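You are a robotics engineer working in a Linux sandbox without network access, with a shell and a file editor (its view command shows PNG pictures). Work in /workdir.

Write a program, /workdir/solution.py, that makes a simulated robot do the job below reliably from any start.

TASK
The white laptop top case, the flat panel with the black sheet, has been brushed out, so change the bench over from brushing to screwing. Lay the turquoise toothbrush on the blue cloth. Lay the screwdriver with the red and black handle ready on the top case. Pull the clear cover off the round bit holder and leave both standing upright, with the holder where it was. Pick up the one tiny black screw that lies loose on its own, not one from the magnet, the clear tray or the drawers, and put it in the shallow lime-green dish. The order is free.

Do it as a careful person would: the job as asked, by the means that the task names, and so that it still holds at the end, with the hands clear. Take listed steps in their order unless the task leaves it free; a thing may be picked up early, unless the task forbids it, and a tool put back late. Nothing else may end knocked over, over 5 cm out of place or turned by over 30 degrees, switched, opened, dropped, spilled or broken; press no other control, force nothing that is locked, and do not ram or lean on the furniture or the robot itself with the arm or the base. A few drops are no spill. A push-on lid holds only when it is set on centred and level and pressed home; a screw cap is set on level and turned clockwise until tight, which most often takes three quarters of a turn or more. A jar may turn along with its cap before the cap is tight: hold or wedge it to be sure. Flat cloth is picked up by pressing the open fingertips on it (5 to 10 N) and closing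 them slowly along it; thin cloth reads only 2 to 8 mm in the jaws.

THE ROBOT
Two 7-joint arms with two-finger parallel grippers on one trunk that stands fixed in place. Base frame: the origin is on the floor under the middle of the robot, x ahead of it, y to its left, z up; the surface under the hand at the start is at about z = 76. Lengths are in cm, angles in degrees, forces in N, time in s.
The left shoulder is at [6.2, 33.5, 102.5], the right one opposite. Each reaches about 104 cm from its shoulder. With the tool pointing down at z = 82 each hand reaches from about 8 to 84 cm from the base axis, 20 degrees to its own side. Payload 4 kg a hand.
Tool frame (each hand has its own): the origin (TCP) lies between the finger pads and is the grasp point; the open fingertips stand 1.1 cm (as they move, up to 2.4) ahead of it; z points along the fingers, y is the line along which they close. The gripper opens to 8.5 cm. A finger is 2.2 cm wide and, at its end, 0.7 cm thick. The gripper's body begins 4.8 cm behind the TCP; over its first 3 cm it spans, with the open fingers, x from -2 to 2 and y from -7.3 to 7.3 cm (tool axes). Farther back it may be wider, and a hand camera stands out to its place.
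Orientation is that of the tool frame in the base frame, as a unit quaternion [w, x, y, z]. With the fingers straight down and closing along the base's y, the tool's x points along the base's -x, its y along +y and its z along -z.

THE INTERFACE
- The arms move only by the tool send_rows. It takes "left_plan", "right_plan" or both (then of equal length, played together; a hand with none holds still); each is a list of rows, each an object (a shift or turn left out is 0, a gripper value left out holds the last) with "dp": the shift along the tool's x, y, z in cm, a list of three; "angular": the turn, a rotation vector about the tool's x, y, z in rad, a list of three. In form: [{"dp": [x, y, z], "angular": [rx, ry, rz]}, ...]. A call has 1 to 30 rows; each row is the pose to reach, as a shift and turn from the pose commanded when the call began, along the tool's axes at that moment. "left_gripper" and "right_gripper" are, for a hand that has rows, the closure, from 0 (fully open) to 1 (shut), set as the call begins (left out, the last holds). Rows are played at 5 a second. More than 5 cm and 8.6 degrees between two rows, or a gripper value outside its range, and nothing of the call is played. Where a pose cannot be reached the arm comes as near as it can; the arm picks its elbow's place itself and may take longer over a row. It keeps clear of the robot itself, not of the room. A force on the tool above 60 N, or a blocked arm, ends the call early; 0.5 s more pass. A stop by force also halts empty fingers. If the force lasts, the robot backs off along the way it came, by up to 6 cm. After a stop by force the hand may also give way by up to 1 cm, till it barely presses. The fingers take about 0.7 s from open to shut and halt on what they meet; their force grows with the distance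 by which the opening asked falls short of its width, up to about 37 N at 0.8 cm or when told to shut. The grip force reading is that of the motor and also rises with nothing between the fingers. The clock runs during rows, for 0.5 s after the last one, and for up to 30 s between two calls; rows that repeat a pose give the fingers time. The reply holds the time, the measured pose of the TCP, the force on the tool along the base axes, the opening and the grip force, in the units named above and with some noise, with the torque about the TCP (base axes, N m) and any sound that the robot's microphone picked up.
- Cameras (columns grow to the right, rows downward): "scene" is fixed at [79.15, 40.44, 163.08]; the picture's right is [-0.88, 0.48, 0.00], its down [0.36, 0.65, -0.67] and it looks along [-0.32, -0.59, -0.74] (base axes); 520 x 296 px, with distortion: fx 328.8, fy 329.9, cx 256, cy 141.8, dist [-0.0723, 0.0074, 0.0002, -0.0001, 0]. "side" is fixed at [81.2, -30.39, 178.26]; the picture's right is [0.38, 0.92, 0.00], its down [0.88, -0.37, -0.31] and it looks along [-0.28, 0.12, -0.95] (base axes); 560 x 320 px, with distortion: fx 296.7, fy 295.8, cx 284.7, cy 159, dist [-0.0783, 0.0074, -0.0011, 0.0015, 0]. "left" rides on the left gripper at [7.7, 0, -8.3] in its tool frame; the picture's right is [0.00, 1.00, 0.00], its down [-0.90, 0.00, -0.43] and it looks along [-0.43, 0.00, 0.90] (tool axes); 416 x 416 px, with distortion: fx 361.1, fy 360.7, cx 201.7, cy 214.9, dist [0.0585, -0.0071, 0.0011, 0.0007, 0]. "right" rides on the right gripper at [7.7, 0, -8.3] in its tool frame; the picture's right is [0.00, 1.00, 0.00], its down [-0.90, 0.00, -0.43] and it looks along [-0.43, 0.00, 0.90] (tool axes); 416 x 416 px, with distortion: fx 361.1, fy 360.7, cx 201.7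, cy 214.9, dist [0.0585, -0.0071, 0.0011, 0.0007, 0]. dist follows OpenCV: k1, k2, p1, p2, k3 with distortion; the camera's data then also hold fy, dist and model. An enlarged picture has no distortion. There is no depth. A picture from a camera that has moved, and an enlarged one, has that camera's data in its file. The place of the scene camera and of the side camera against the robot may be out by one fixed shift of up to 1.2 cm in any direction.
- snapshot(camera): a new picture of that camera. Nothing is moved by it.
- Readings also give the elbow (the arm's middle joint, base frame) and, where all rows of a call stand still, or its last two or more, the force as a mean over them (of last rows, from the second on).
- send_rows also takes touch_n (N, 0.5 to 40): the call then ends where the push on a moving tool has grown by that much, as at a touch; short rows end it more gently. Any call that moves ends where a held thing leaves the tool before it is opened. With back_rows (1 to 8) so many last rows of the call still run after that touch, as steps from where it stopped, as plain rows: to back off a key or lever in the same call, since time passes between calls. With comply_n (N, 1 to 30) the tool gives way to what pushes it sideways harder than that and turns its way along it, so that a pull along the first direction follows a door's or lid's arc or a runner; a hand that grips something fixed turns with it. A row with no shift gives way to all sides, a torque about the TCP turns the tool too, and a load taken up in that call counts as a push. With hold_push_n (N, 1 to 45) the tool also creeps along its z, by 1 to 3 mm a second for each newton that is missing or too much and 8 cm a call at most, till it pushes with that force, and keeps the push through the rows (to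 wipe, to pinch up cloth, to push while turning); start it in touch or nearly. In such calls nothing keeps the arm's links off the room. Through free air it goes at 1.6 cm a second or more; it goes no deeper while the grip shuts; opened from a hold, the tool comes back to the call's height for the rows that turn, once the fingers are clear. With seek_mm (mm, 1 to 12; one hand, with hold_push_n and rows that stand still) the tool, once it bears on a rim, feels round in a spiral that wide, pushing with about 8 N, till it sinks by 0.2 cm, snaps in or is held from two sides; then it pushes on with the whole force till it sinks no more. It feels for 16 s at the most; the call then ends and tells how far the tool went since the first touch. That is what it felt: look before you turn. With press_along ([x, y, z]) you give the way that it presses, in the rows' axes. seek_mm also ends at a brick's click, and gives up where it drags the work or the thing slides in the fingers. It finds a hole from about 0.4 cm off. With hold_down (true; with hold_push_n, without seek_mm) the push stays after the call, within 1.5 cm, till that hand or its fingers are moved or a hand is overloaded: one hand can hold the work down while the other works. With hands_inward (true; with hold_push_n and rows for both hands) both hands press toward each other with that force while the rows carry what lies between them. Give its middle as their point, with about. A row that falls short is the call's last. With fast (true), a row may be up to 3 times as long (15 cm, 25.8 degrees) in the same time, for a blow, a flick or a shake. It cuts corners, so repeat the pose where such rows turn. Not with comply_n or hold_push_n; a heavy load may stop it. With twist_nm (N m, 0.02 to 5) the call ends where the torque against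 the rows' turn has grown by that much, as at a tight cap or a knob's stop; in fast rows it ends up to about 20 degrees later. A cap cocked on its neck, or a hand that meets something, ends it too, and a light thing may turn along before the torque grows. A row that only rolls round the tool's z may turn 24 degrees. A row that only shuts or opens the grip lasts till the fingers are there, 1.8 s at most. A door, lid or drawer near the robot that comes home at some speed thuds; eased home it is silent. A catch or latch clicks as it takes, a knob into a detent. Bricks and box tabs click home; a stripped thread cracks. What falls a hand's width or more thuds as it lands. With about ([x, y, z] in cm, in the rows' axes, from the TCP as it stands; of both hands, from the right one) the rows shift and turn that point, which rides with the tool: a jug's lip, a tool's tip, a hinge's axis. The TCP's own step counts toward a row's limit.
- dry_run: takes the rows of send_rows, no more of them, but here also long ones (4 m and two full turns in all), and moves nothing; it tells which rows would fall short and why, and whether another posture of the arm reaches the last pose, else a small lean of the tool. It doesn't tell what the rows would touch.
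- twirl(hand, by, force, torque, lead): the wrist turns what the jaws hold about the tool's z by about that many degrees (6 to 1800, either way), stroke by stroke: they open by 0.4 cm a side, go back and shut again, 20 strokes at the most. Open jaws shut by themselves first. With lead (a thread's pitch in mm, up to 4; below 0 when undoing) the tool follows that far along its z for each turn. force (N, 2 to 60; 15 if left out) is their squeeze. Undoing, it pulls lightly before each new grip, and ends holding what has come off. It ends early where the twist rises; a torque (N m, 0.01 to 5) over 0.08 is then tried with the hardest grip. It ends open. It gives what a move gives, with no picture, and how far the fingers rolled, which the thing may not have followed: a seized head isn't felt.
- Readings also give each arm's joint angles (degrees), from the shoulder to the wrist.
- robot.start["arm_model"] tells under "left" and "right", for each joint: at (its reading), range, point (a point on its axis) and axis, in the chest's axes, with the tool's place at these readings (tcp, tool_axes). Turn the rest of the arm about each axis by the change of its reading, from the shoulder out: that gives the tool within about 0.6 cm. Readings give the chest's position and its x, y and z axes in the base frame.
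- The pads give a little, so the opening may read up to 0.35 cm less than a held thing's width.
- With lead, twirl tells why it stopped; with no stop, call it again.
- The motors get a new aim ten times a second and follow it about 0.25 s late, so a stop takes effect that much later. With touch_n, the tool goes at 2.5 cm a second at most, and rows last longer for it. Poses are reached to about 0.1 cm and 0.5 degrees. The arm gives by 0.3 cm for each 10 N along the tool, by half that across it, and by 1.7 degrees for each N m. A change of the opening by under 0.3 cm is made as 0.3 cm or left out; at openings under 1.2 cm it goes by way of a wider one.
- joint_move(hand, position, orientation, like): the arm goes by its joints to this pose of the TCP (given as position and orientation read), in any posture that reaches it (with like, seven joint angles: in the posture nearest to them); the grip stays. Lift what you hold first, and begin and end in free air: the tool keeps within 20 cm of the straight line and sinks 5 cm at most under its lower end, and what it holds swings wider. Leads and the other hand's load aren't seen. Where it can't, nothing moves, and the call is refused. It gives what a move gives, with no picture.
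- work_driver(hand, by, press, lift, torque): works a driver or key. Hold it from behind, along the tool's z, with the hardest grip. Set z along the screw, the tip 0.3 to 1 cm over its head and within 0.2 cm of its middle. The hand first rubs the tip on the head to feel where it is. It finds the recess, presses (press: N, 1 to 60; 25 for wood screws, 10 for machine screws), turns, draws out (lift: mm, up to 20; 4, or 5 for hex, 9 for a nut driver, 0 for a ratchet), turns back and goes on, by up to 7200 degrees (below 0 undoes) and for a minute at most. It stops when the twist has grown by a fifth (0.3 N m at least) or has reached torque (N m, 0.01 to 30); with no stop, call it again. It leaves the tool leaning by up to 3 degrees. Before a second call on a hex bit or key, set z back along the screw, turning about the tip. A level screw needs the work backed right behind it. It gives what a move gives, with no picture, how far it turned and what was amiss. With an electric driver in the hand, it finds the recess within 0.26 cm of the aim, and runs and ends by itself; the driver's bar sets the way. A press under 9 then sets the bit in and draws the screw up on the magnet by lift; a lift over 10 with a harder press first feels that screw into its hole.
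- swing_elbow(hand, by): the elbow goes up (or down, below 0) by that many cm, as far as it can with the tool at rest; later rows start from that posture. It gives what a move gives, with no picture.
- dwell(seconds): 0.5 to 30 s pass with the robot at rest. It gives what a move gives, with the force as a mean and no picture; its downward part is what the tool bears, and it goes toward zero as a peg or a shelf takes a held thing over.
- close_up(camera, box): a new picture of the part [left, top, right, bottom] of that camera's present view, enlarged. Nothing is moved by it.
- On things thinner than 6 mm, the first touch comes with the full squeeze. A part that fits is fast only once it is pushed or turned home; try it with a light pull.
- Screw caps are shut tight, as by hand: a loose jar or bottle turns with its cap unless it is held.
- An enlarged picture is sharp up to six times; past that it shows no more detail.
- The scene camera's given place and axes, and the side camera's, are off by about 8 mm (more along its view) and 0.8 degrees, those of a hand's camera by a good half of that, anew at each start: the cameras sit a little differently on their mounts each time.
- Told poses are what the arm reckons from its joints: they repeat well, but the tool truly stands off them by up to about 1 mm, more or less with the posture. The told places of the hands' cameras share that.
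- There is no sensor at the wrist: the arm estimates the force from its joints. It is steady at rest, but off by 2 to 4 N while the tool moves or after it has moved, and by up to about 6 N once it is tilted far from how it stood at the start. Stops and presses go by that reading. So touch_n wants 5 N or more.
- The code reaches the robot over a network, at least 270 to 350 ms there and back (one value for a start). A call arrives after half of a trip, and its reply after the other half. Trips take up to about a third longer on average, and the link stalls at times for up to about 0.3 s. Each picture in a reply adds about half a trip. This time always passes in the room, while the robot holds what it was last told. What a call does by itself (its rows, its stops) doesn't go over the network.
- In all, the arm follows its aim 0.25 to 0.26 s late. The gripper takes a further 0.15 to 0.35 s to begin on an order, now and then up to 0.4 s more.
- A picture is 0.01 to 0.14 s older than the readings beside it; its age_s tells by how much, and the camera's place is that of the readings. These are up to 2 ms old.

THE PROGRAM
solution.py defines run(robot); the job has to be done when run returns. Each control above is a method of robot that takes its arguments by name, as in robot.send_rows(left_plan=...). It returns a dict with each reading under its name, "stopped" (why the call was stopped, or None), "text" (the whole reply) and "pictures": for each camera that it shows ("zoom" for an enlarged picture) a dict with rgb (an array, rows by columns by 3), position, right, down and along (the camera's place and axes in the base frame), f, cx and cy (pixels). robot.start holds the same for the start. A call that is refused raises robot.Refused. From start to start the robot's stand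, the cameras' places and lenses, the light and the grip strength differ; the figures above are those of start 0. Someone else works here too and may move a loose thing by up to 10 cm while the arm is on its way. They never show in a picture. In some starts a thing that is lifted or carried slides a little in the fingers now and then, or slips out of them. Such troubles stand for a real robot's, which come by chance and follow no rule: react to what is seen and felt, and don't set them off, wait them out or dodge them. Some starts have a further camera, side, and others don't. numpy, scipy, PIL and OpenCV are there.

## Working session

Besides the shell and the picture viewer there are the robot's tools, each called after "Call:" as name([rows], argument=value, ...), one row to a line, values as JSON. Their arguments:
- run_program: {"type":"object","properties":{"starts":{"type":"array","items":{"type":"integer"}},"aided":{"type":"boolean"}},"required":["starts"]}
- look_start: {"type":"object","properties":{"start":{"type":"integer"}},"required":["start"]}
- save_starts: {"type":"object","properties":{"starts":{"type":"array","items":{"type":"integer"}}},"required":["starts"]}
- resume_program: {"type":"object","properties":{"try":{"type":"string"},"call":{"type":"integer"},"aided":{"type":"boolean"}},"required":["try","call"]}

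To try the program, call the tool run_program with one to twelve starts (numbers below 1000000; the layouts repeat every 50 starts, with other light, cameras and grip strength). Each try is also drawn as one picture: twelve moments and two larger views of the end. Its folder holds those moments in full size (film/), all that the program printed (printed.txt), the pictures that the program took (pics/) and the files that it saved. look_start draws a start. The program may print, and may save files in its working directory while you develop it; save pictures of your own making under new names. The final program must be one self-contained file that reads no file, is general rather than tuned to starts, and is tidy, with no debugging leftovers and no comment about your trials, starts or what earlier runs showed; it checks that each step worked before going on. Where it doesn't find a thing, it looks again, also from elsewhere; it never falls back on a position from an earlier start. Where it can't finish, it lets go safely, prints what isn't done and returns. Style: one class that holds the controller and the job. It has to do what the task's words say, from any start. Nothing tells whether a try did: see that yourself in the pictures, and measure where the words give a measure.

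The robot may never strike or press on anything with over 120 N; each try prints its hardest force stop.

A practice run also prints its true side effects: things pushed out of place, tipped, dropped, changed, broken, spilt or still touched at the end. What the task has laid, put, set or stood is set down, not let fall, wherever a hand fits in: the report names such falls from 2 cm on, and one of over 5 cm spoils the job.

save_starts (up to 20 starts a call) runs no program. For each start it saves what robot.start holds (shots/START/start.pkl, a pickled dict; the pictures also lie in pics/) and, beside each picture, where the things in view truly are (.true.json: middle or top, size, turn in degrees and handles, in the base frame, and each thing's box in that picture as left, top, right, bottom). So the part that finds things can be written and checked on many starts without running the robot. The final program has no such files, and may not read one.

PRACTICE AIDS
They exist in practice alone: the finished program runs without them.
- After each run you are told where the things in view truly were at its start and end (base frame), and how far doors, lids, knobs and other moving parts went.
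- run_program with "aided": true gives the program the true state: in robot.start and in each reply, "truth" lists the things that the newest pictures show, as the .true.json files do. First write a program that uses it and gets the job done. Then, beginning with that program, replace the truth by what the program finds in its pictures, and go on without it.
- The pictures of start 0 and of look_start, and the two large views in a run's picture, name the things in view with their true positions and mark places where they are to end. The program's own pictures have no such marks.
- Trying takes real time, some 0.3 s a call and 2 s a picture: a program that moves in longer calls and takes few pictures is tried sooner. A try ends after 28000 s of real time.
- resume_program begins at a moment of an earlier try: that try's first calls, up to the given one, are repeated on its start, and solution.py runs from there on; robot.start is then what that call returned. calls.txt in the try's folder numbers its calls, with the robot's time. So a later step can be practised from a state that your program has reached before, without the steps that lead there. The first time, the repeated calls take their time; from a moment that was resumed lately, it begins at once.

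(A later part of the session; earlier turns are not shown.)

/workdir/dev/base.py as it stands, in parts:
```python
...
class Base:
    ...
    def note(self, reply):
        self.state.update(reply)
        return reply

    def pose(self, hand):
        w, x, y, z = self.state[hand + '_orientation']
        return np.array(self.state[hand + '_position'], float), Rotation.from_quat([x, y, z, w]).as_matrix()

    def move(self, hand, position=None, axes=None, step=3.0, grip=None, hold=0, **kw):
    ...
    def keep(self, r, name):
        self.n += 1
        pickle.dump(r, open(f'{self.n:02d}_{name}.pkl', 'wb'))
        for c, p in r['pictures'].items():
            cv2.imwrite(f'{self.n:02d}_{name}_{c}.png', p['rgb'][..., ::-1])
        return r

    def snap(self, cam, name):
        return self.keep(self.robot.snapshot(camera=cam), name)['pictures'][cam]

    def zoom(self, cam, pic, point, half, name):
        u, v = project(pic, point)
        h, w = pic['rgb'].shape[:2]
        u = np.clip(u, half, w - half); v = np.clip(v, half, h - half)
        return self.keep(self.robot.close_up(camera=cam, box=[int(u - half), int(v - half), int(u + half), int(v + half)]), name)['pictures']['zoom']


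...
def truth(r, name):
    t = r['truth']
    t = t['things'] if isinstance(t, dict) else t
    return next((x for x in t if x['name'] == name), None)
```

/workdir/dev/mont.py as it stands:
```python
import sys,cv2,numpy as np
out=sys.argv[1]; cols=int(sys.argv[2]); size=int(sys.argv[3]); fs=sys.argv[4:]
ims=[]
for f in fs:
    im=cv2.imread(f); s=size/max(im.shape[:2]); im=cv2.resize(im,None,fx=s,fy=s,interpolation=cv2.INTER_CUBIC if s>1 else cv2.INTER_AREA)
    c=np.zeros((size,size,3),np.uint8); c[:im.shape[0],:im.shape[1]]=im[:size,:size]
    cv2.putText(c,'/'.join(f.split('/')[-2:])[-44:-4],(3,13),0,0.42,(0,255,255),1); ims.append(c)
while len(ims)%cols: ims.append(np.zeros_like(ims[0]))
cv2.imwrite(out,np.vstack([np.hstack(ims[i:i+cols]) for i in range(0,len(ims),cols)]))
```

View /tmp/m.png

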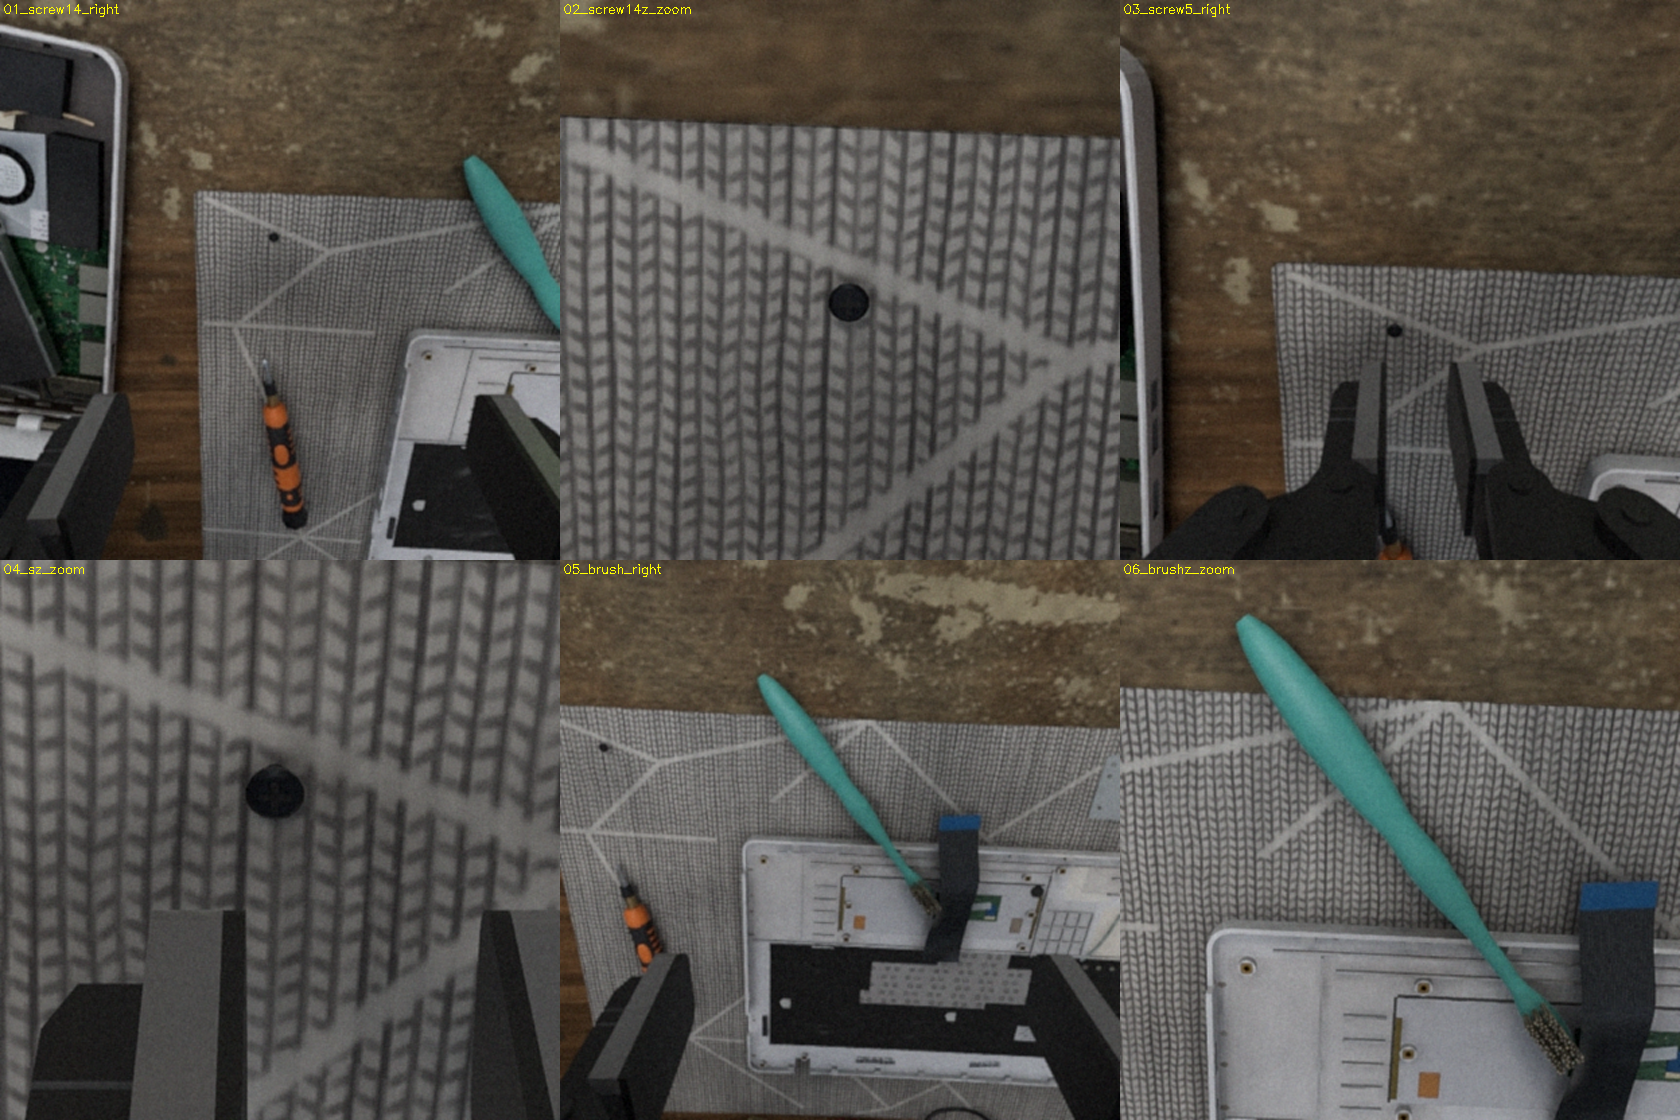

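View /tmp/m2.png

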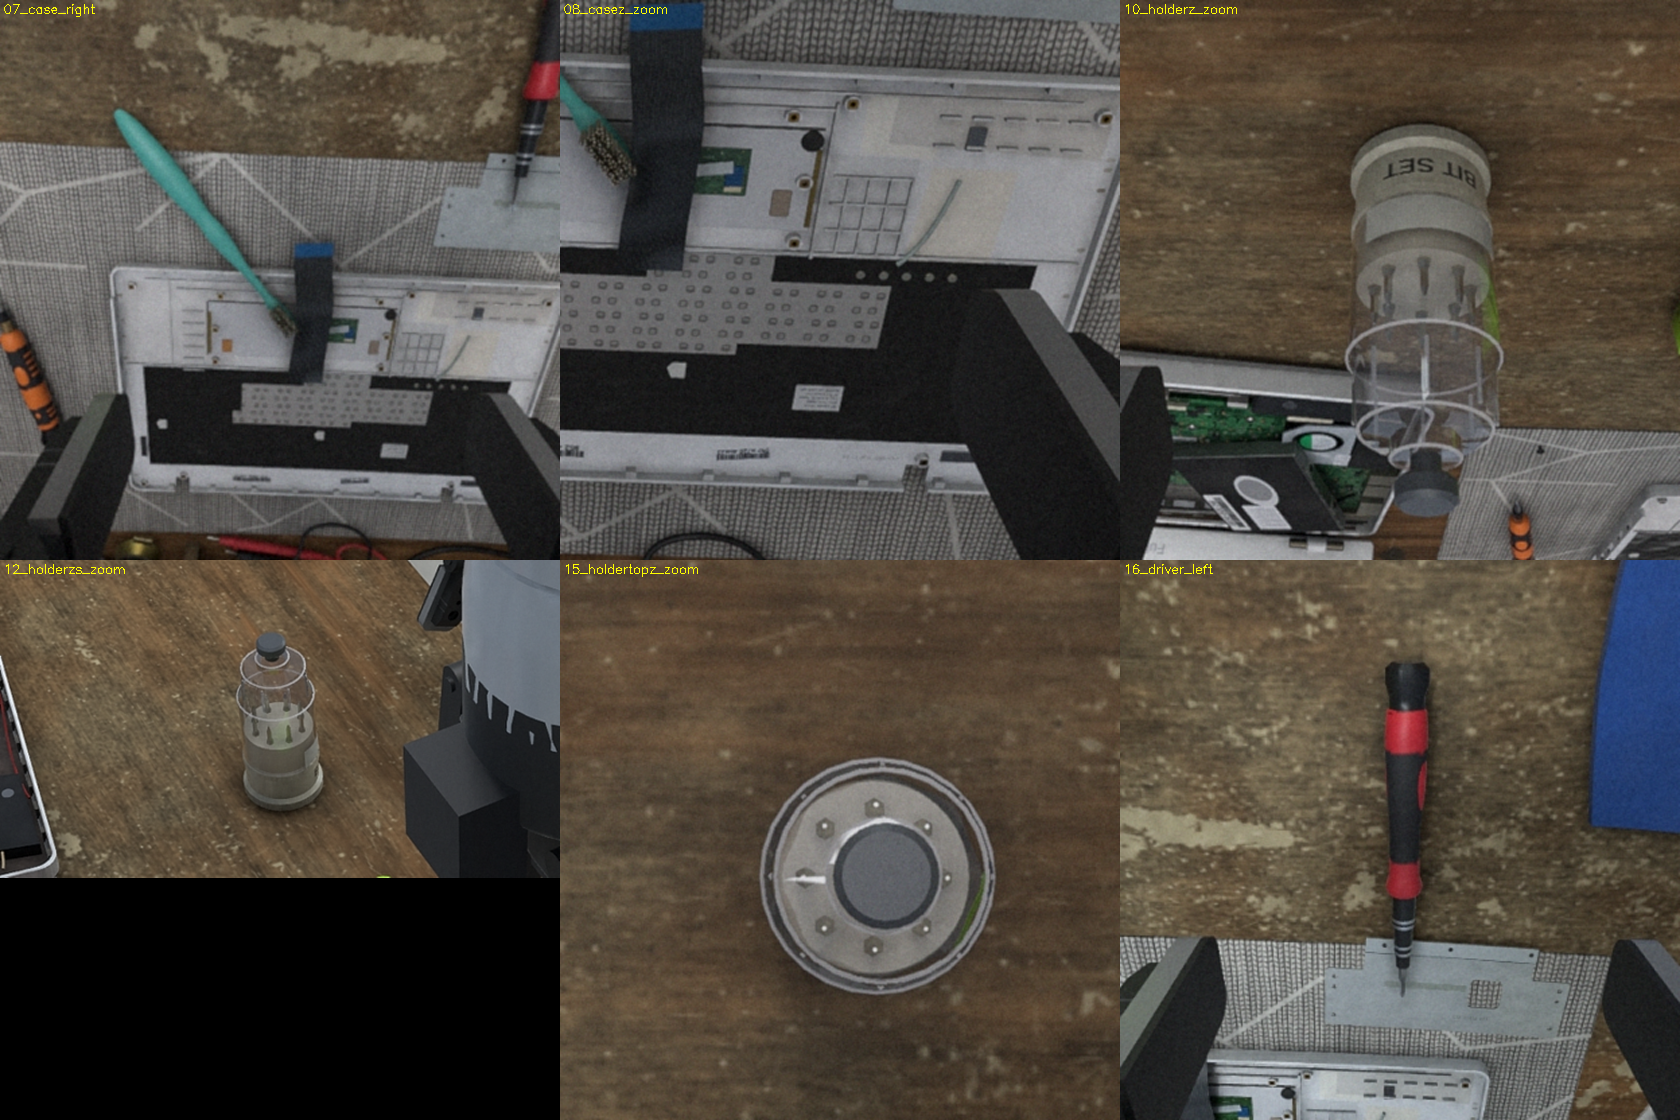

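```bash
cd /workdir; cat >> dev/base.py <<'E'


def frame(heading, lean=0.0):
    h, l = np.radians([heading, lean])
    x = np.array([np.cos(l) * np.cos(h), np.cos(l) * np.sin(h), np.sin(l)])
    z = np.array([np.sin(l) * np.cos(h), np.sin(l) * np.sin(h), -np.cos(l)])
    return np.stack([x, np.cross(z, x), z], 1)


def tr(r, *names):
    for n in names:
        t = truth(r, n)
        print('   truth', n, t and (t['centre'], t.get('yaw'), t.get('tilt'), t.get('foot_top_z')))
E
cat > dev/e2.py <<'E'

def run(robot):
    b = Base(robot)
    H = np.array(truth(robot.start, 'bit holder')['centre']); H[2] = 76
    S = H + [22., 7., 0.1]
    b.move('right', [55, -30, 105], frame(-90))
    b.move('right', [60, -30, 105], frame(0))
    cam = robot.start['pictures']['side']
    P = np.array([75, -30, 110.])
    y = (cam['position'] - (P - [10, 0, 0])); y /= np.linalg.norm(y)
    z = np.array([1., 0, 0]); z -= y * (z @ y); z /= np.linalg.norm(z)
    b.move('right', P, np.stack([np.cross(y, z), y, z], 1))
    b.zoom('side', cam, P - z * 10, 70, 'handside')
    x = y
    b.move('right', P, np.stack([x, np.cross(z, x), z], 1), grip=0.5)
    b.zoom('side', cam, P - z * 10, 70, 'handtop')
    b.move('right', S + [0, 0, 6], frame(0), grip=0.8)
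    b.move('right', S + [0, 0, 3], frame(0))
    r = b.move('right', S + [0, 0, 1.8], frame(0), step=0.08, touch_n=5)
    print(r['text'])
    p = b.pose('right')[0]
    r = b.note(robot.dwell(seconds=0.5)); print(r['right_position'], r['right_ft_force'])
    r = b.keep(robot.close_up(camera='right', box=[140, 210, 280, 350]), 'sz'); tr(r, 'bracket screw')
    for dz in (0.05, 0.1, 0.15, 0.2, 0.25, 0.3):
        r = b.move('right', p + [0, 0, dz], frame(0), hold=2)
    r = b.move('right', grip=1.0, hold=5)
    r = b.keep(robot.close_up(camera='right', box=[140, 210, 280, 350]), 'sz'); tr(r, 'bracket screw')
    b.move('right', S + [0, 0, 6], frame(0), step=1)
    r = b.keep(robot.close_up(camera='right', box=[140, 210, 280, 350]), 'sz'); tr(r, 'bracket screw')
    D = H + [4, 18, 0]
    b.move('right', D + [0, 0, 6], frame(0))
    b.move('right', D + [0, 0, 3.3], frame(0))
    b.move('right', D + [0, 0, 2], frame(0), step=0.08, touch_n=5)
    r = b.move('right', b.pose('right')[0] + [0, 0, .3], hold=1)
    r = b.move('right', grip=0.75, hold=4)
    b.move('right', D + [0, 0, 8], frame(0))
    r = b.keep(robot.close_up(camera='right', box=[140, 160, 280, 300]), 'sz'); tr(r, 'bracket screw')
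    b.move('right', D + [0, 0, 18], frame(0), grip=0)
    b.move('right', H + [0, 0, 18], frame(0))
    b.move('right', H + [0, 0, 7.5], frame(0), step=1.5)
    r = b.move('right', grip=0.55, hold=5)
    r = b.keep(robot.snapshot(camera='right'), 'cover'); tr(r, 'bit holder', 'clear bit cover')
    b.move('right', H + [0, 0, 9], frame(0), step=0.3)
    b.zoom('scene', robot.start['pictures']['scene'], H + [0, 0, 6], 40, 'lift')
    r = b.keep(robot.snapshot(camera='right'), 'cover'); tr(r, 'bit holder', 'clear bit cover')
    b.move('right', H + [0, 0, 7.5], frame(0), step=0.3)
    r = b.move('right', grip=0, hold=5)
    b.move('right', H + [0, 0, 18], frame(0))
E
cat dev/base.py dev/e2.py > solution.py
```

```text
(no output)
```

Call:
run_program(starts=[0], aided=true)

```text
start 0: the program ran to its end; ended at 69 s after 39 calls; force stops 0; side effects: none; picture: runs/006_start0/film.png
truly, at the start (base frame, cm): old toothbrush middle [71.0, -19.3, 77.3], turned 37.0 degrees; microfibre cloth middle [52.3, 13.8, 76.3], its own corners [[43.4, 22.0, 76.3], [44.1, 5.4, 76.3], [60.7, 5.8, 76.3], [60.1, 22.4, 76.3]], 100% lying open; red precision screwdriver middle [62.1, -2.0, 76.8], turned -90.0 degrees; laptop top case middle [83.3, -12.1, 76.8], turned -93.0 degrees; bit holder middle [46.0, -40.0, 78.3], turned -90.0 degrees; green parts dish middle [50.0, -22.0, 76.9], turned -90.0 degrees; clear bit cover middle [46.0, -40.0, 82.9], turned -90.0 degrees; touchpad bracket middle [69.8, 0.2, 76.2], turned -94.0 degrees; antistatic wrap middle [92.2, 13.1, 99.3], its own corners [[87.0, 22.0, 100.5], [83.3, 8.7, 96.1], [97.2, 6.9, 93.3], [100.8, 19.3, 99.5]], 70% lying open; top tower drawer middle [91.5, 16.5, 96.7], slid to 0.0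 (shut 0.0, open 9.5); laptop fan middle [64.9, -44.8, 77.2], turned to -0.0 degrees (shut 0.0, open 360.0); vibration motor middle [78.6, 16.4, 76.7], turned -177.0 degrees; screw tray middle [76.3, 21.0, 77.6], turned -109.0 degrees; keyboard ribbon middle [76.8, -13.5, 77.2], its own corners [[71.8, -12.2, 76.5], [71.8, -14.6, 76.9], [81.8, -14.9, 77.0], [82.0, -12.5, 77.0]], 100% lying open; fourth tower drawer middle [91.5, 16.3, 92.0], slid to 0.0 (shut 0.0, open 9.5); steel fixing tab middle [79.9, 15.0, 76.5], turned -30.0 degrees
truly, at the end (base frame, cm): old toothbrush middle [71.0, -19.3, 77.3], turned 37.0 degrees; microfibre cloth middle [52.3, 13.8, 76.3], its own corners [[43.4, 22.0, 76.3], [44.1, 5.4, 76.3], [60.7, 5.8, 76.3], [60.1, 22.4, 76.3]], 100% lying open; red precision screwdriver middle [62.1, -2.0, 76.8], turned -90.0 degrees; laptop top case middle [83.3, -12.1, 76.8], turned -93.0 degrees; bit holder middle [46.0, -40.0, 78.3], turned -90.0 degrees; green parts dish middle [50.0, -22.0, 76.9], turned -90.0 degrees; clear bit cover middle [46.0, -40.0, 82.9], turned -90.0 degrees; driver bit middle [46.9, -39.0, 80.9], turned -90.0 degrees; driver bit middle [46.0, -38.6, 80.9], turned -90.0 degrees; driver bit middle [47.4, -40.0, 80.9], turned -90.0 degrees; driver bit middle [45.0, -39.0, 80.9], turned -90.0 degrees; driver bit middle [46.9, -41.0, 80.9], turned -90.0 degrees; driver bit middle [44.6, -40.0, 80.9], turned -90.0 degrees; driver bit middle [46.0, -41.4, 80.9], turned -90.0 degrees; driver bit middle [45.0, -41.0, 80.9], turned -90.0 degrees; laptop fan middle [64.9, -44.8, 77.2], turned to -0.0 degrees (shut 0.0, open 360.0)
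truly, parts that move: top tower drawer slides from 0 (shut) to 95 (open) mm: 0 at the start, 0 to 0 on the way, 0 at the end; laptop fan turns from 0 (shut) to 360 (open) degrees: -0 at the start, -0 to -0 on the way, -0 at the end; fourth tower drawer slides from 0 (shut) to 95 (open) mm: 0 at the start, 0 to 0 on the way, 0 at the end; laptop lid turns from 0 (shut) to 130 (open) degrees: 108.5 at the start, 108.5 to 108.5 on the way, 108.5 at the end; spray button slides from 0 (shut) to 2 (open) mm: -0 at the start, -0 to -0 on the way, -0 at the end; tape roll turns from 0 (shut) to 360 (open) degrees: -0 at the start, -0 to -0 on the way, -0 at the end
04  0.05  0.05] 0.16 F [-0.7, -1.1, 3.2] w 0.0 28.1 None [-6.5, 40.3, -31.5, 102.2, 28.4, 45.6, -39.3] t 41.1
move right [ 50.  -22.   79.3] err [ 0.06 -0.02 -0.02] 0.23 F [0.1, -1.4, 2.2] w 0.0 27.9 None [-5.3, 43.1, -29.4, 103.0, 30.0, 42.0, -40.4] t 42.1
move right [ 50. -22.  78.] err [ 0.05 -0.02  0.78] 0.11 F [-0.1, -1.6, 2.3] w 0.0 27.0 stopped in row 10 (right hand): the force on the tool changed by as much as was asked; the commanded pose now lies on the row's line, as far along as the tool got [-5.0, 43.5, -29.0, 103.2, 30.3, 41.2, -40.6] t 44.9
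move right [ 50.05 -22.02  79.08] err [ 0.02 -0.02  0.04] 0.0 F [-0.1, -1.5, 1.5] w 0.0 27.9 None [-5.2, 43.2, -29.2, 103.1, 30.1, 41.6, -40.4] t 46.1
move right [ 50.07 -22.04  79.12] err [ 0.    0.   -0.01] 0.0 F [-0.1, -1.5, 1.5] w 2.09 0.1 None [-5.2, 43.2, -29.2, 103.1, 30.1, 41.6, -40.4] t 48.4
move right [ 50. -22.  84.] err [-0.02  0.05  0.03] 0.11 F [-1.6, -0.6, 1.5] w 2.09 0.2 None [-7.0, 38.3, -32.1, 101.1, 26.2, 48.2, -37.3] t 49.6
   truth bracket screw None
move right [ 50. -22.  94.] err [-0.07  0.03  0.01] 0.36 F [0.3, -1.6, 1.7] w 8.53 0.0 None [-10.6, 30.1, -37.0, 93.6, 19.6, 62.7, -31.7] t 51.6
move right [ 46. -40.  94.] err [-0.02 -0.02  0.07] 0.28 F [-1.5, -0.5, 0.7] w 8.53 0.1 None [-37.3, 24.5, -37.9, 102.1, 17.5, 59.4, -7.1] t 53.8
move right [ 46.  -40.   83.5] err [ 0.05 -0.05 -0.01] 0.43 F [-1.2, -1.4, 1.3] w 8.53 0.0 None [-31.2, 34.1, -30.5, 110.3, 25.4, 42.5, -14.1] t 56.2
move right [ 46.05 -40.05  83.49] err [-0.03  0.01  0.03] 0.41 F [-0.8, -1.3, -0.4] w 4.32 17.8 None [-31.7, 34.0, -30.8, 110.6, 25.2, 42.2, -13.8] t 58.8
   truth bit holder ([46.0, -40.0, 78.3], -90.0, 0, [76.0, 80.7])
   truth clear bit cover ([46.0, -40.0, 82.9], -90.0, 0, [78.8, 87.0])
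move right [ 46. -40.  85.] err [0.03 0.   0.03] 0.36 F [-0.6, -1.4, 0.5] w 4.32 18.4 None [-32.4, 32.3, -31.7, 109.7, 23.7, 44.4, -12.9] t 61.3
   truth bit holder ([46.0, -40.0, 79.8], -90.0, 0, [77.5, 82.2])
   truth clear bit cover ([46.0, -40.0, 84.4], -90.0, 0, [80.3, 88.5])
move right [ 46.  -40.   83.5] err [-0.03 -0.03  0.  ] 0.16 F [-0.3, -1.1, 3.9] w 4.32 18.1 None [-32.2, 34.1, -31.6, 110.7, 25.9, 42.3, -14.4] t 64.3
move right [ 45.97 -40.03  83.5 ] err [-0.02  0.01 -0.05] 0.11 F [-1.0, -1.1, 1.1] w 8.53 0.0 None [-32.2, 34.2, -31.5, 110.7, 25.9, 42.2, -14.4] t 67.1
move right [ 46. -40.  94.] err [0.01 0.04 0.03] 0.26 F [-1.4, -1.8, 0.2] w 8.53 0.1 None [-36.8, 24.2, -37.0, 102.3, 16.7, 58.9, -6.4] t 68.7
```

```bash
cd /workdir/runs/006_start0; grep -E '^move|truth' printed.txt | head -22 | cut -c1-220; ls *.png; python3 ../../dev/mont.py /tmp/m.png 2 800 01*png 02*png;  python3 ../../dev/mont.py /tmp/m2.png 3 450 03*png 04*png 05*png 06*png 07*png 08*png; python3 - <<'E'
import pickle
for f in ['01_handside','02_handtop']:
    r=pickle.load(open(f+'.pkl','rb')); p=r['pictures']['zoom']; print(r.keys(),{k:(v if k!='rgb' else v.shape) for k,v in p.items()})
E
```

```text
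move right [ 55. -30. 105.] err [ 0.   -0.01 -0.01] 0.3 F [-2.0, -1.2, 1.3] w 8.53 0.1 None [26.6, 27.9, 38.9, 74.0, -16.9, 83.9, -79.1] t 3.3
move right [ 60. -30. 105.] err [0.05 0.   0.  ] 0.43 F [-0.8, -0.1, 1.4] w 8.53 0.1 None [12.2, 33.1, 18.5, 61.1, -10.3, 87.4, 4.1] t 6.7
move right [ 75. -30. 110.] err [-0.13 -0.04  0.17] 0.66 F [1.1, 1.8, 0.5] w 8.53 0.2 None [53.3, 48.8, 80.7, 114.7, 33.7, -48.4, 18.8] t 11.2
move right [ 75. -30. 110.] err [ 0.04  0.   -0.1 ] 0.35 F [1.5, 1.8, -0.5] w 4.21 0.0 None [37.5, 31.0, 47.5, 113.8, 17.8, -36.9, -35.7] t 15.0
move right [ 68.  -33.   82.1] err [-0.06 -0.03  0.07] 0.34 F [-1.1, -0.8, 1.5] w 1.71 0.1 None [-13.8, 58.0, -32.4, 62.5, 29.7, 67.0, -17.1] t 19.1
move right [ 68.  -33.   79.1] err [ 0.02 -0.05 -0.02] 0.43 F [-1.8, -1.4, 2.5] w 1.71 0.1 None [-13.6, 60.4, -31.3, 63.2, 30.0, 64.1, -17.7] t 20.5
move right [ 68.  -33.   77.9] err [ 0.   -0.07  0.68] 0.11 F [-2.1, -1.5, 1.8] w 1.71 0.1 stopped in row 12 (right hand): the force on the tool changed by as much as was asked; the commanded pose now lies on the row's l
   truth bracket screw ([68.0, -33.0, 76.3], -90.0, 0, [76.1, 76.5])
move right [ 68.   -33.07  78.63] err [ 0.01  0.   -0.04] 0.11 F [-2.1, -1.4, 1.6] w 1.71 0.2 None [-13.6, 60.6, -31.0, 63.6, 30.2, 63.3, -17.6] t 27.0
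move right [ 68.   -33.07  78.68] err [ 0.03 -0.01  0.03] 0.11 F [-2.0, -1.0, 0.9] w 1.71 0.0 None [-13.6, 60.6, -31.1, 63.5, 30.1, 63.4, -17.6] t 28.4
move right [ 68.   -33.07  78.73] err [ 0.02 -0.01 -0.02] 0.51 F [-1.4, -1.4, 1.8] w 1.71 0.0 None [-13.5, 60.2, -30.9, 64.3, 30.4, 62.6, -18.0] t 29.9
move right [ 68.   -33.07  78.78] err [-0.07  0.06  0.01] 0.16 F [-1.2, -1.4, 1.6] w 1.71 0.1 None [-13.6, 60.4, -31.1, 63.8, 30.1, 63.4, -17.6] t 31.3
move right [ 68.   -33.07  78.83] err [ 0.02  0.   -0.05] 0.16 F [-2.2, -1.7, 2.6] w 1.71 0.1 None [-13.6, 60.5, -31.1, 63.5, 30.1, 63.5, -17.5] t 32.7
move right [ 68.   -33.07  78.88] err [0.01 0.02 0.01] 0.11 F [-1.9, -1.8, 2.5] w 1.71 0.1 None [-13.6, 60.4, -31.1, 63.5, 30.0, 63.6, -17.5] t 34.1
move right [ 68.01 -33.05  78.89] err [0.01 0.   0.05] 0.11 F [-1.7, -1.5, 4.2] w 0.0 26.8 None [-13.6, 60.3, -31.1, 63.5, 30.0, 63.6, -17.5] t 36.5
   truth bracket screw None
move right [ 68.  -33.   82.1] err [-0.04 -0.06 -1.55] 0.11 F [0.1, -1.0, 0.9] w 0.0 27.7 stopped in row 3 (right hand): the held thing left the tool; the commanded pose is now the measured one [-13.6, 59.0, -31.4, 63.1,
   truth bracket screw ([68.0, -33.1, 76.3], -90.0, 0, [76.1, 76.5])
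move right [ 50. -22.  82.] err [-0.04  0.05  0.05] 0.16 F [-0.7, -1.1, 3.2] w 0.0 28.1 None [-6.5, 40.3, -31.5, 102.2, 28.4, 45.6, -39.3] t 41.1
move right [ 50.  -22.   79.3] err [ 0.06 -0.02 -0.02] 0.23 F [0.1, -1.4, 2.2] w 0.0 27.9 None [-5.3, 43.1, -29.4, 103.0, 30.0, 42.0, -40.4] t 42.1
move right [ 50. -22.  78.] err [ 0.05 -0.02  0.78] 0.11 F [-0.1, -1.6, 2.3] w 0.0 27.0 stopped in row 10 (right hand): the force on the tool changed by as much as was asked; the commanded pose now lies on the row's line
move right [ 50.05 -22.02  79.08] err [ 0.02 -0.02  0.04] 0.0 F [-0.1, -1.5, 1.5] w 0.0 27.9 None [-5.2, 43.2, -29.2, 103.1, 30.1, 41.6, -40.4] t 46.1
01_handside_zoom.png
02_handtop_zoom.png
03_sz_zoom.png
04_sz_zoom.png
05_sz_zoom.png
06_sz_zoom.png
07_cover_right.png
08_lift_zoom.png
09_cover_right.png
film.png
dict_keys(['stopped', 'text', '2.23 times; it has an f, cx and cy of its own', 'truth', 'pictures']) {'position': array([ 81.2 , -30.39, 178.26]), 'right': array([0.3847, 0.9231, 0.    ]), 'down': array([ 0.8789, -0.3663, -0.3057]), 'along': array([-0.2822,  0.1176, -0.9521]), 'f': 661.3, 'cx': 338.9, 'cy': 99.3, 'age_s': 0.061, 'rgb': (318, 560, 3)}
dict_keys(['stopped', 'text', '2.23 times; it has an f, cx and cy of its own', 'truth', 'pictures']) {'position': array([ 81.2 , -30.39, 178.26]), 'right': array([0.3847, 0.9231, 0.    ]), 'down': array([ 0.8789, -0.3663, -0.3057]), 'along': array([-0.2822,  0.1176, -0.9521]), 'f': 661.3, 'cx': 338.9, 'cy': 99.3, 'age_s': 0.079, 'rgb': (318, 560, 3)}
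```

View /tmp/m.png

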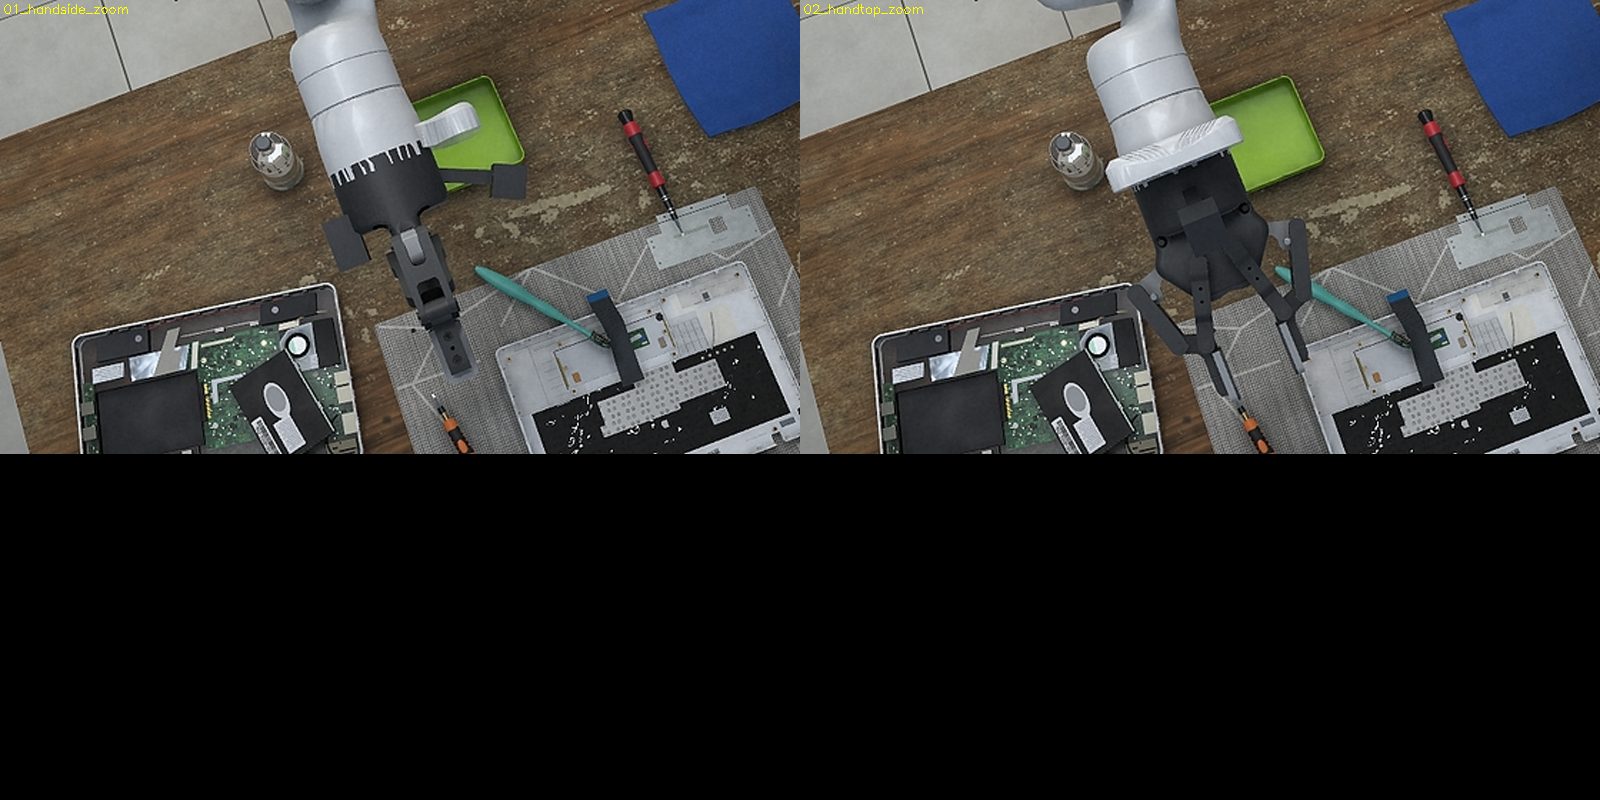

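View /tmp/m2.png

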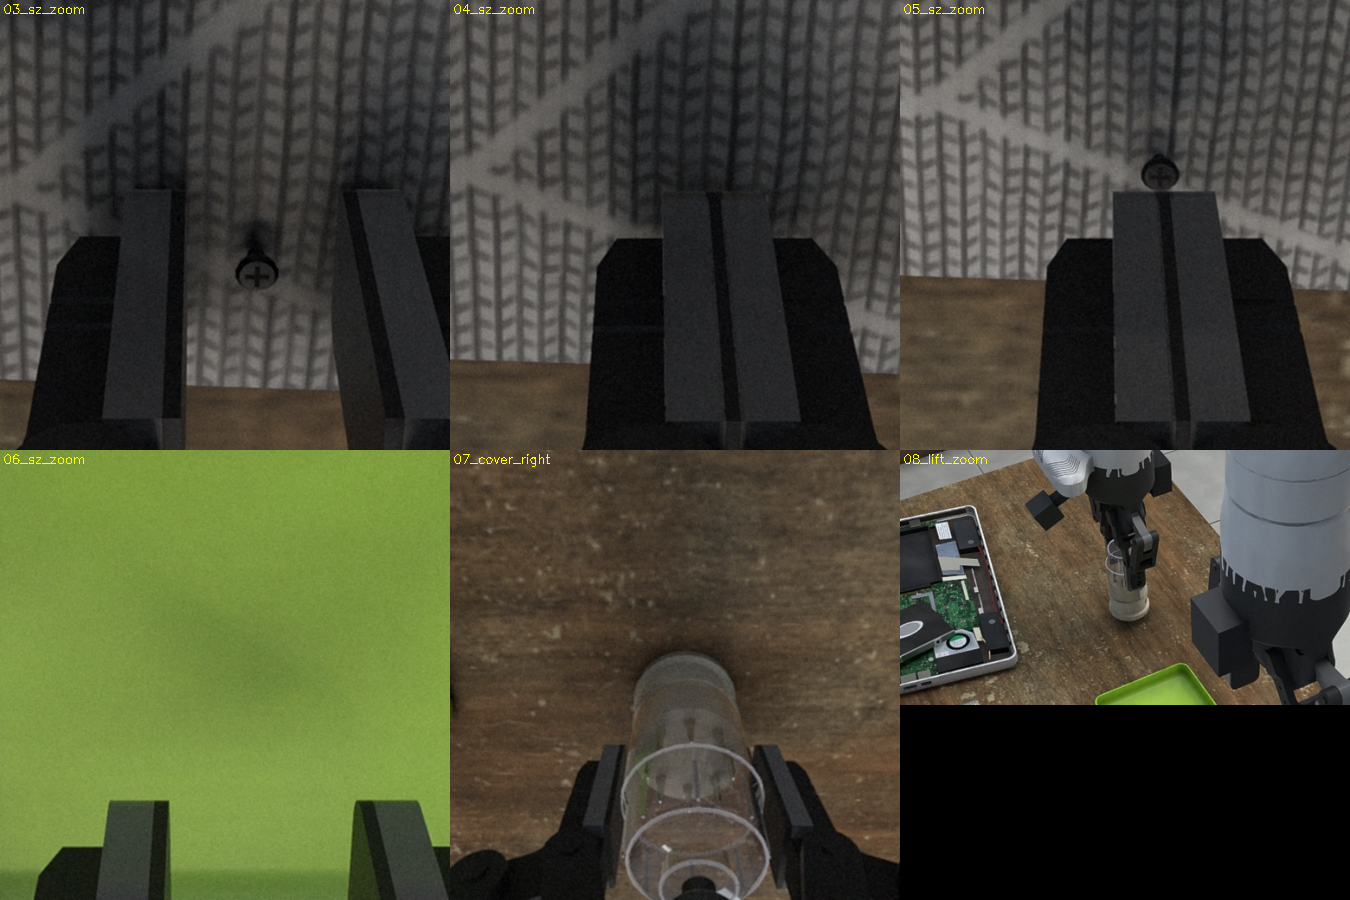

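```bash
cd /workdir; cat > dev/kin.py <<'E'
import pickle,numpy as np
from scipy.spatial.transform import Rotation as Rot
from scipy.optimize import least_squares
from base import frame
d=pickle.load(open('/workdir/shots/1/start.pkl','rb'))
def fk(hand,q):
    m=d['arm_model'][hand]; R=np.eye(3); t=np.array(d['chest position']); pts=[]
    for a,p,q0,qi in zip(m['axis'],m['point'],m['at'],q):
        pts.append(R@p+t)
        r=Rot.from_rotvec(np.array(a)*np.radians(qi-q0)).as_matrix()
        t=t+R@(p-r@p); R=R@r
    return R@m['tcp']+t, R@np.array(m['tool_axes']).T, np.array(pts)
if __name__=='__main__':
    print(fk('right',[-13.6, 60.6, -31.0, 63.6, 30.2, 63.3, -17.6]))
    for j4 in (2,10,20,30,40,60,145):
        p=fk('right',[0,60,0,j4,0,60,0])[2]; print(j4,np.linalg.norm(p[5]-p[1]))
    r=pickle.load(open('/workdir/runs/006_start0/01_handside.pkl','rb')); p=r['pictures']['zoom']
    P=np.array([74.87,-30.04,110.17]); y=p['position']-(P-[10,0,0]); y/=np.linalg.norm(y); z=np.array([1.,0,0]); z-=y*(z@y); z/=np.linalg.norm(z); x=np.cross(y,z)
    for n,(u,v) in dict(b1=(323,222),b2=(347,213),b3=(370,260),b4=(342,271),c1=(493,165),c2=(527,198),c3=(491,197),c4=(527,165),f1=(446,378),f2=(474,370),v1=(470,101),v2=(479,135),w1=(330,178),w2=(428,146),w3=(358,235),w4=(446,200),k1=(385,250),k2=(418,325),k3=(458,310)).items():
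        ray=p['along']+p['right']*(u*.7-p['cx'])/p['f']+p['down']*(v*.7-p['cy'])/p['f']
        X=p['position']+ray*((P-p['position'])@y+(4.5 if n[0] in 'fk' else 1))/(ray@y)-P
        print(n,round(X@x,1),round(X@z,1))
E
cd dev; python3 kin.py
```

```text
(array([ 68.00705517, -33.16608464,  78.58543665]), array([[ 9.99999002e-01, -1.23102179e-03, -1.21419217e-03],
       [-1.23344230e-03, -1.00000095e+00, -7.41518762e-04],
       [-1.21441498e-03,  7.43493337e-04, -1.00000111e+00]]), array([[  6.        , -33.        ,  89.63      ],
       [  5.8750308 , -33.52619645, 102.47      ],
       [ 23.53538472, -38.45349084, 112.80059386],
       [ 41.32282585, -42.18414646, 123.41355983],
       [ 59.03398622, -36.01960364, 114.30781384],
       [ 68.04819563, -33.14873777, 109.53543938],
       [ 68.02295365, -33.14854619,  92.79543452]]))
2 73.49712121731307
10 73.23439245217754
20 72.4153074190709
30 71.05743725736207
40 69.17184021117
60 63.88366420310996
145 24.332190796148332
b1 -5.0 -12.2
b2 -3.2 -12.2
b3 -2.9 -8.5
b4 -5.0 -8.6
c1 7.5 -11.5
c2 8.9 -8.4
c3 6.6 -9.4
c4 9.8 -10.6
f1 -1.0 0.5
f2 0.9 0.7
v1 7.7 -16.3
v2 7.4 -13.8
w1 -3.4 -14.9
w2 3.8 -14.4
w3 -3.1 -10.5
w4 3.5 -10.4
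k1 -1.6 -8.8
k2 -1.4 -3.4
k3 1.4 -3.3
```

```bash
cd /workdir; cat > dev/e3.py <<'E'

SH = {'right': np.array([6.2, -33.5, 102.5]), 'left': np.array([6.2, 33.5, 102.5])}
UP = np.array([0, 0, 1.])
NAMES = ['old toothbrush', 'microfibre cloth', 'red precision screwdriver', 'laptop top case', 'bit holder', 'clear bit cover', 'green parts dish', 'bracket screw']


def bearing(p, hand='right'):
    d = np.asarray(p)[:2] - SH[hand][:2]
    return np.degrees(np.arctan2(d[1], d[0]))


def tip(w):
    return 2.4 + 5.715 * (np.sqrt(1 - (w / 11.43 - 0.103) ** 2) - 0.995)


def closure(w):
    return float(np.clip(1 - w / 8.5, 0, 1))


def unit(a):
    return np.array([np.cos(np.radians(a)), np.sin(np.radians(a)), 0])


class Job(Base):
    known = {}

    def keep(self, r, name):
        for n in NAMES:
            t = truth(r, n)
            if t:
                if n in self.known and (np.linalg.norm(np.subtract(t['centre'], self.known[n]['centre'])) > 0.15 or t.get('yaw') != self.known[n].get('yaw')):
                    print('  CHANGE', name, n, self.known[n]['centre'], '->', t['centre'], t.get('yaw'), t.get('tilt'))
                self.known[n] = t
        r['state'] = {k: v for k, v in self.state.items() if k not in ('pictures', 'truth')}
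        return super().keep(r, name)

    def at(self, n):
        return np.array(self.known[n]['centre'])

    def view(self, xy, height, name, heading=None, lean=25.6):
        R = frame(bearing(xy) if heading is None else heading, lean)
        along = R @ [-0.432, 0, 0.902]
        cam = np.array([xy[0], xy[1], 76]) + along * height / along[2]
        self.move('right', cam - R @ [7.7, 0, -8.3], R, step=4)
        return self.snap('right', name)

    def rod(self, name, back, yaw, lean, target, theading, zsurf):
        self.view(self.at(name), 24, 'rod')
        R = frame(yaw, lean)
        for k in range(3):
            c = self.at(name)
            g = c - back * unit(yaw); g[2] = 76.25
            P = g - R @ [-1.1, 0, 2.42] - unit(yaw) * 0.4
            self.move('right', P + UP * 4, R, grip=closure(4))
            self.snap('right', 'rodnear')
            if np.linalg.norm(c - self.at(name)) < 0.2:
                break
        self.move('right', P, R, step=1, touch_n=8)
        self.snap('right', 'rodat')
        self.move('right', grip=1.0, hold=4)
        self.move('right', P + UP * 3.2, R, step=1)
        self.snap('right', 'rodup')
        R = frame(theading, lean)
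        g = target - back * unit(theading); g[2] = 76.25
        P = g - R @ [-1.1, 0, 2.42] - unit(theading) * 0.4
        self.move('right', P + UP * 3.2, R, step=2)
        self.snap('right', 'rodover')
        self.move('right', P - UP * 0.3, R, step=0.2, touch_n=6)
        self.snap('right', 'roddown')
        self.move('right', grip=closure(3), hold=3)
        self.move('right', self.pose('right')[0] + UP * 6, R, step=2)
        self.snap('right', 'rodleft')

    def go(self):
        b = self
        self.keep(dict(self.robot.start), 'start')
        b.move('left', [35, 40, 112], frame(90), step=4)
        b.move('right', [48, -28, 108], frame(-90), step=4)
        b.snap('right', 'cal')
        for r, a in [(45, -15), (72, -5), (74, 20), (70, 42), (48, 30)]:
            b.view(SH['right'] + r * unit(a), 45, 'survey')
        H = b.at('bit holder'); H[2] = 76
        p = b.view(H, 30, 'holder')
        b.zoom('right', p, H + [0, 0, 7], 70, 'holderz')
        H = b.at('bit holder'); H[2] = 76
        R = frame(80, 63)
        P = H + UP * 0.2 + unit(80) * 0.3 - R @ [-1.1, 0, tip(4.5)]
        b.move('right', P - unit(80) * 9 + UP * 16, R, grip=0)
        b.move('right', P - unit(80) * 7 + UP * 2, R)
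        b.snap('right', 'holderside')
        b.move('right', P, R, step=1, touch_n=8)
        b.move('right', grip=closure(4.9), hold=2)
        b.move('right', grip=1.0, hold=2)
        b.snap('right', 'holderheld')
        hl = bearing(H, 'left')
        RL = frame(hl, 68)
        PL = H + UP * 6.3 - RL[:, 2] * 0.6
        b.move('left', [35, 5, 105], frame(0, 30), step=4)
        b.move('left', PL - unit(hl) * 9 + UP * 6, RL, step=4)
        b.move('left', PL - unit(hl) * 6, RL)
        b.snap('left', 'coverside')
        b.move('left', PL, RL, step=1, touch_n=8)
        b.move('left', grip=closure(4.7), hold=2)
        b.move('left', grip=closure(3.6), hold=2)
        sc = self.robot.start['pictures']['scene']
        b.zoom('scene', sc, H + [0, 0, 6], 30, 'both')
        for dz in (0.3, 0.6, 1.2, 2.4, 3.9):
            r = b.move('left', PL + UP * dz, RL, step=0.3)
            print('  right', r['right_position'], r['right_ft_force'], r['right_grip_width'], [l for l in r['text'].split('\n') if 'sound' in l or 'hear' in l])
        b.zoom('scene', sc, H + [0, 0, 6], 30, 'pulled')
        b.snap('right', 'pulled')
        b.snap('left', 'pulledl')
        Q = PL + [-7.5, 4.5, 0]
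        b.move('left', Q + UP * 3.9, RL, step=1.5)
        b.move('left', Q - UP * 1.8, RL, step=1, touch_n=6)
        b.move('left', Q - UP * 3.3, RL, step=0.12, touch_n=6)
        b.snap('left', 'setl')
        b.move('left', grip=0, hold=3)
        b.move('left', b.pose('left')[0] - unit(hl) * 7 + UP * 2, RL, step=1.5)
        b.snap('left', 'setl')
        b.move('left', [35, 5, 105], frame(0, 30), step=4)
        b.move('left', [35, 40, 112], frame(30), step=4)
        b.move('right', grip=0, hold=3)
        b.move('right', P - unit(80) * 7 + UP * 2, R, step=1.5)
        b.move('right', P - unit(80) * 9 + UP * 16, R)
        p = b.view(H, 30, 'holder2')
        b.zoom('right', p, H + [0, 0, 7], 70, 'holder2z')
        C = b.at('clear bit cover')
        p = b.view(C, 30, 'cover2')
        b.zoom('right', p, C, 70, 'cover2z')

        b.view(b.at('microfibre cloth'), 32, 'cloth')
        T = b.at('microfibre cloth')
        b.rod('old toothbrush', 2.2, 37, 20, T, 45, 76.4)
        b.view(T, 32, 'cloth2')
        b.view(b.at('laptop top case'), 34, 'case', lean=38)
        T = b.at('laptop top case') + [0, 7.5, 0]
        b.rod('red precision screwdriver', 1.5, 0, 35, T, bearing(T), 76.4)
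        b.view(b.at('laptop top case'), 34, 'case2', lean=38)

        b.view(b.at('green parts dish'), 25, 'dish')
        p = b.view(H + [22, 7, 0], 25, 'screw')
        b.zoom('right', p, H + [22, 7, 0], 104, 'screwz')
        b.zoom('right', p, H + [22, 7, 0], 35, 'screwz')
        S = b.at('bracket screw'); S[2] = 76.1
        b.move('right', S + [0, 0, 6], frame(0), grip=0.8)
        b.keep(self.robot.close_up(camera='right', box=[130, 180, 270, 320]), 'sz')
        b.move('right', S + [0, 0, 3], frame(0))
        r = b.move('right', S + [0, 0, 1.8], frame(0), step=0.08, touch_n=5)
        b.keep(self.robot.close_up(camera='right', box=[140, 210, 280, 350]), 'sz')
        r = b.move('right', grip=1.0, hold=3)
        b.keep(self.robot.close_up(camera='right', box=[140, 210, 280, 350]), 'sz')
        b.move('right', S + [0, 0, 5.5], frame(0), step=1)
        b.keep(self.robot.close_up(camera='right', box=[140, 210, 280, 350]), 'sz')
        D = b.at('green parts dish'); D[2] = 76
        b.move('right', D + [0, 0, 5.5], frame(0), step=2)
        b.move('right', D + [0, 0, 3.3], frame(0))
        b.move('right', D + [0, 0, 2], frame(0), step=0.08, touch_n=5)
        r = b.move('right', grip=0.75, hold=3)
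        b.keep(self.robot.close_up(camera='right', box=[140, 210, 280, 350]), 'sz')
        b.move('right', D + [0, 0, 8], frame(0))
        p = b.view(D, 22, 'dish2')
        b.zoom('right', p, D, 50, 'dish2z')


def run(robot):
    Job(robot).go()
E
cat dev/base.py dev/e3.py > solution.py
```

```text
(no output)
```

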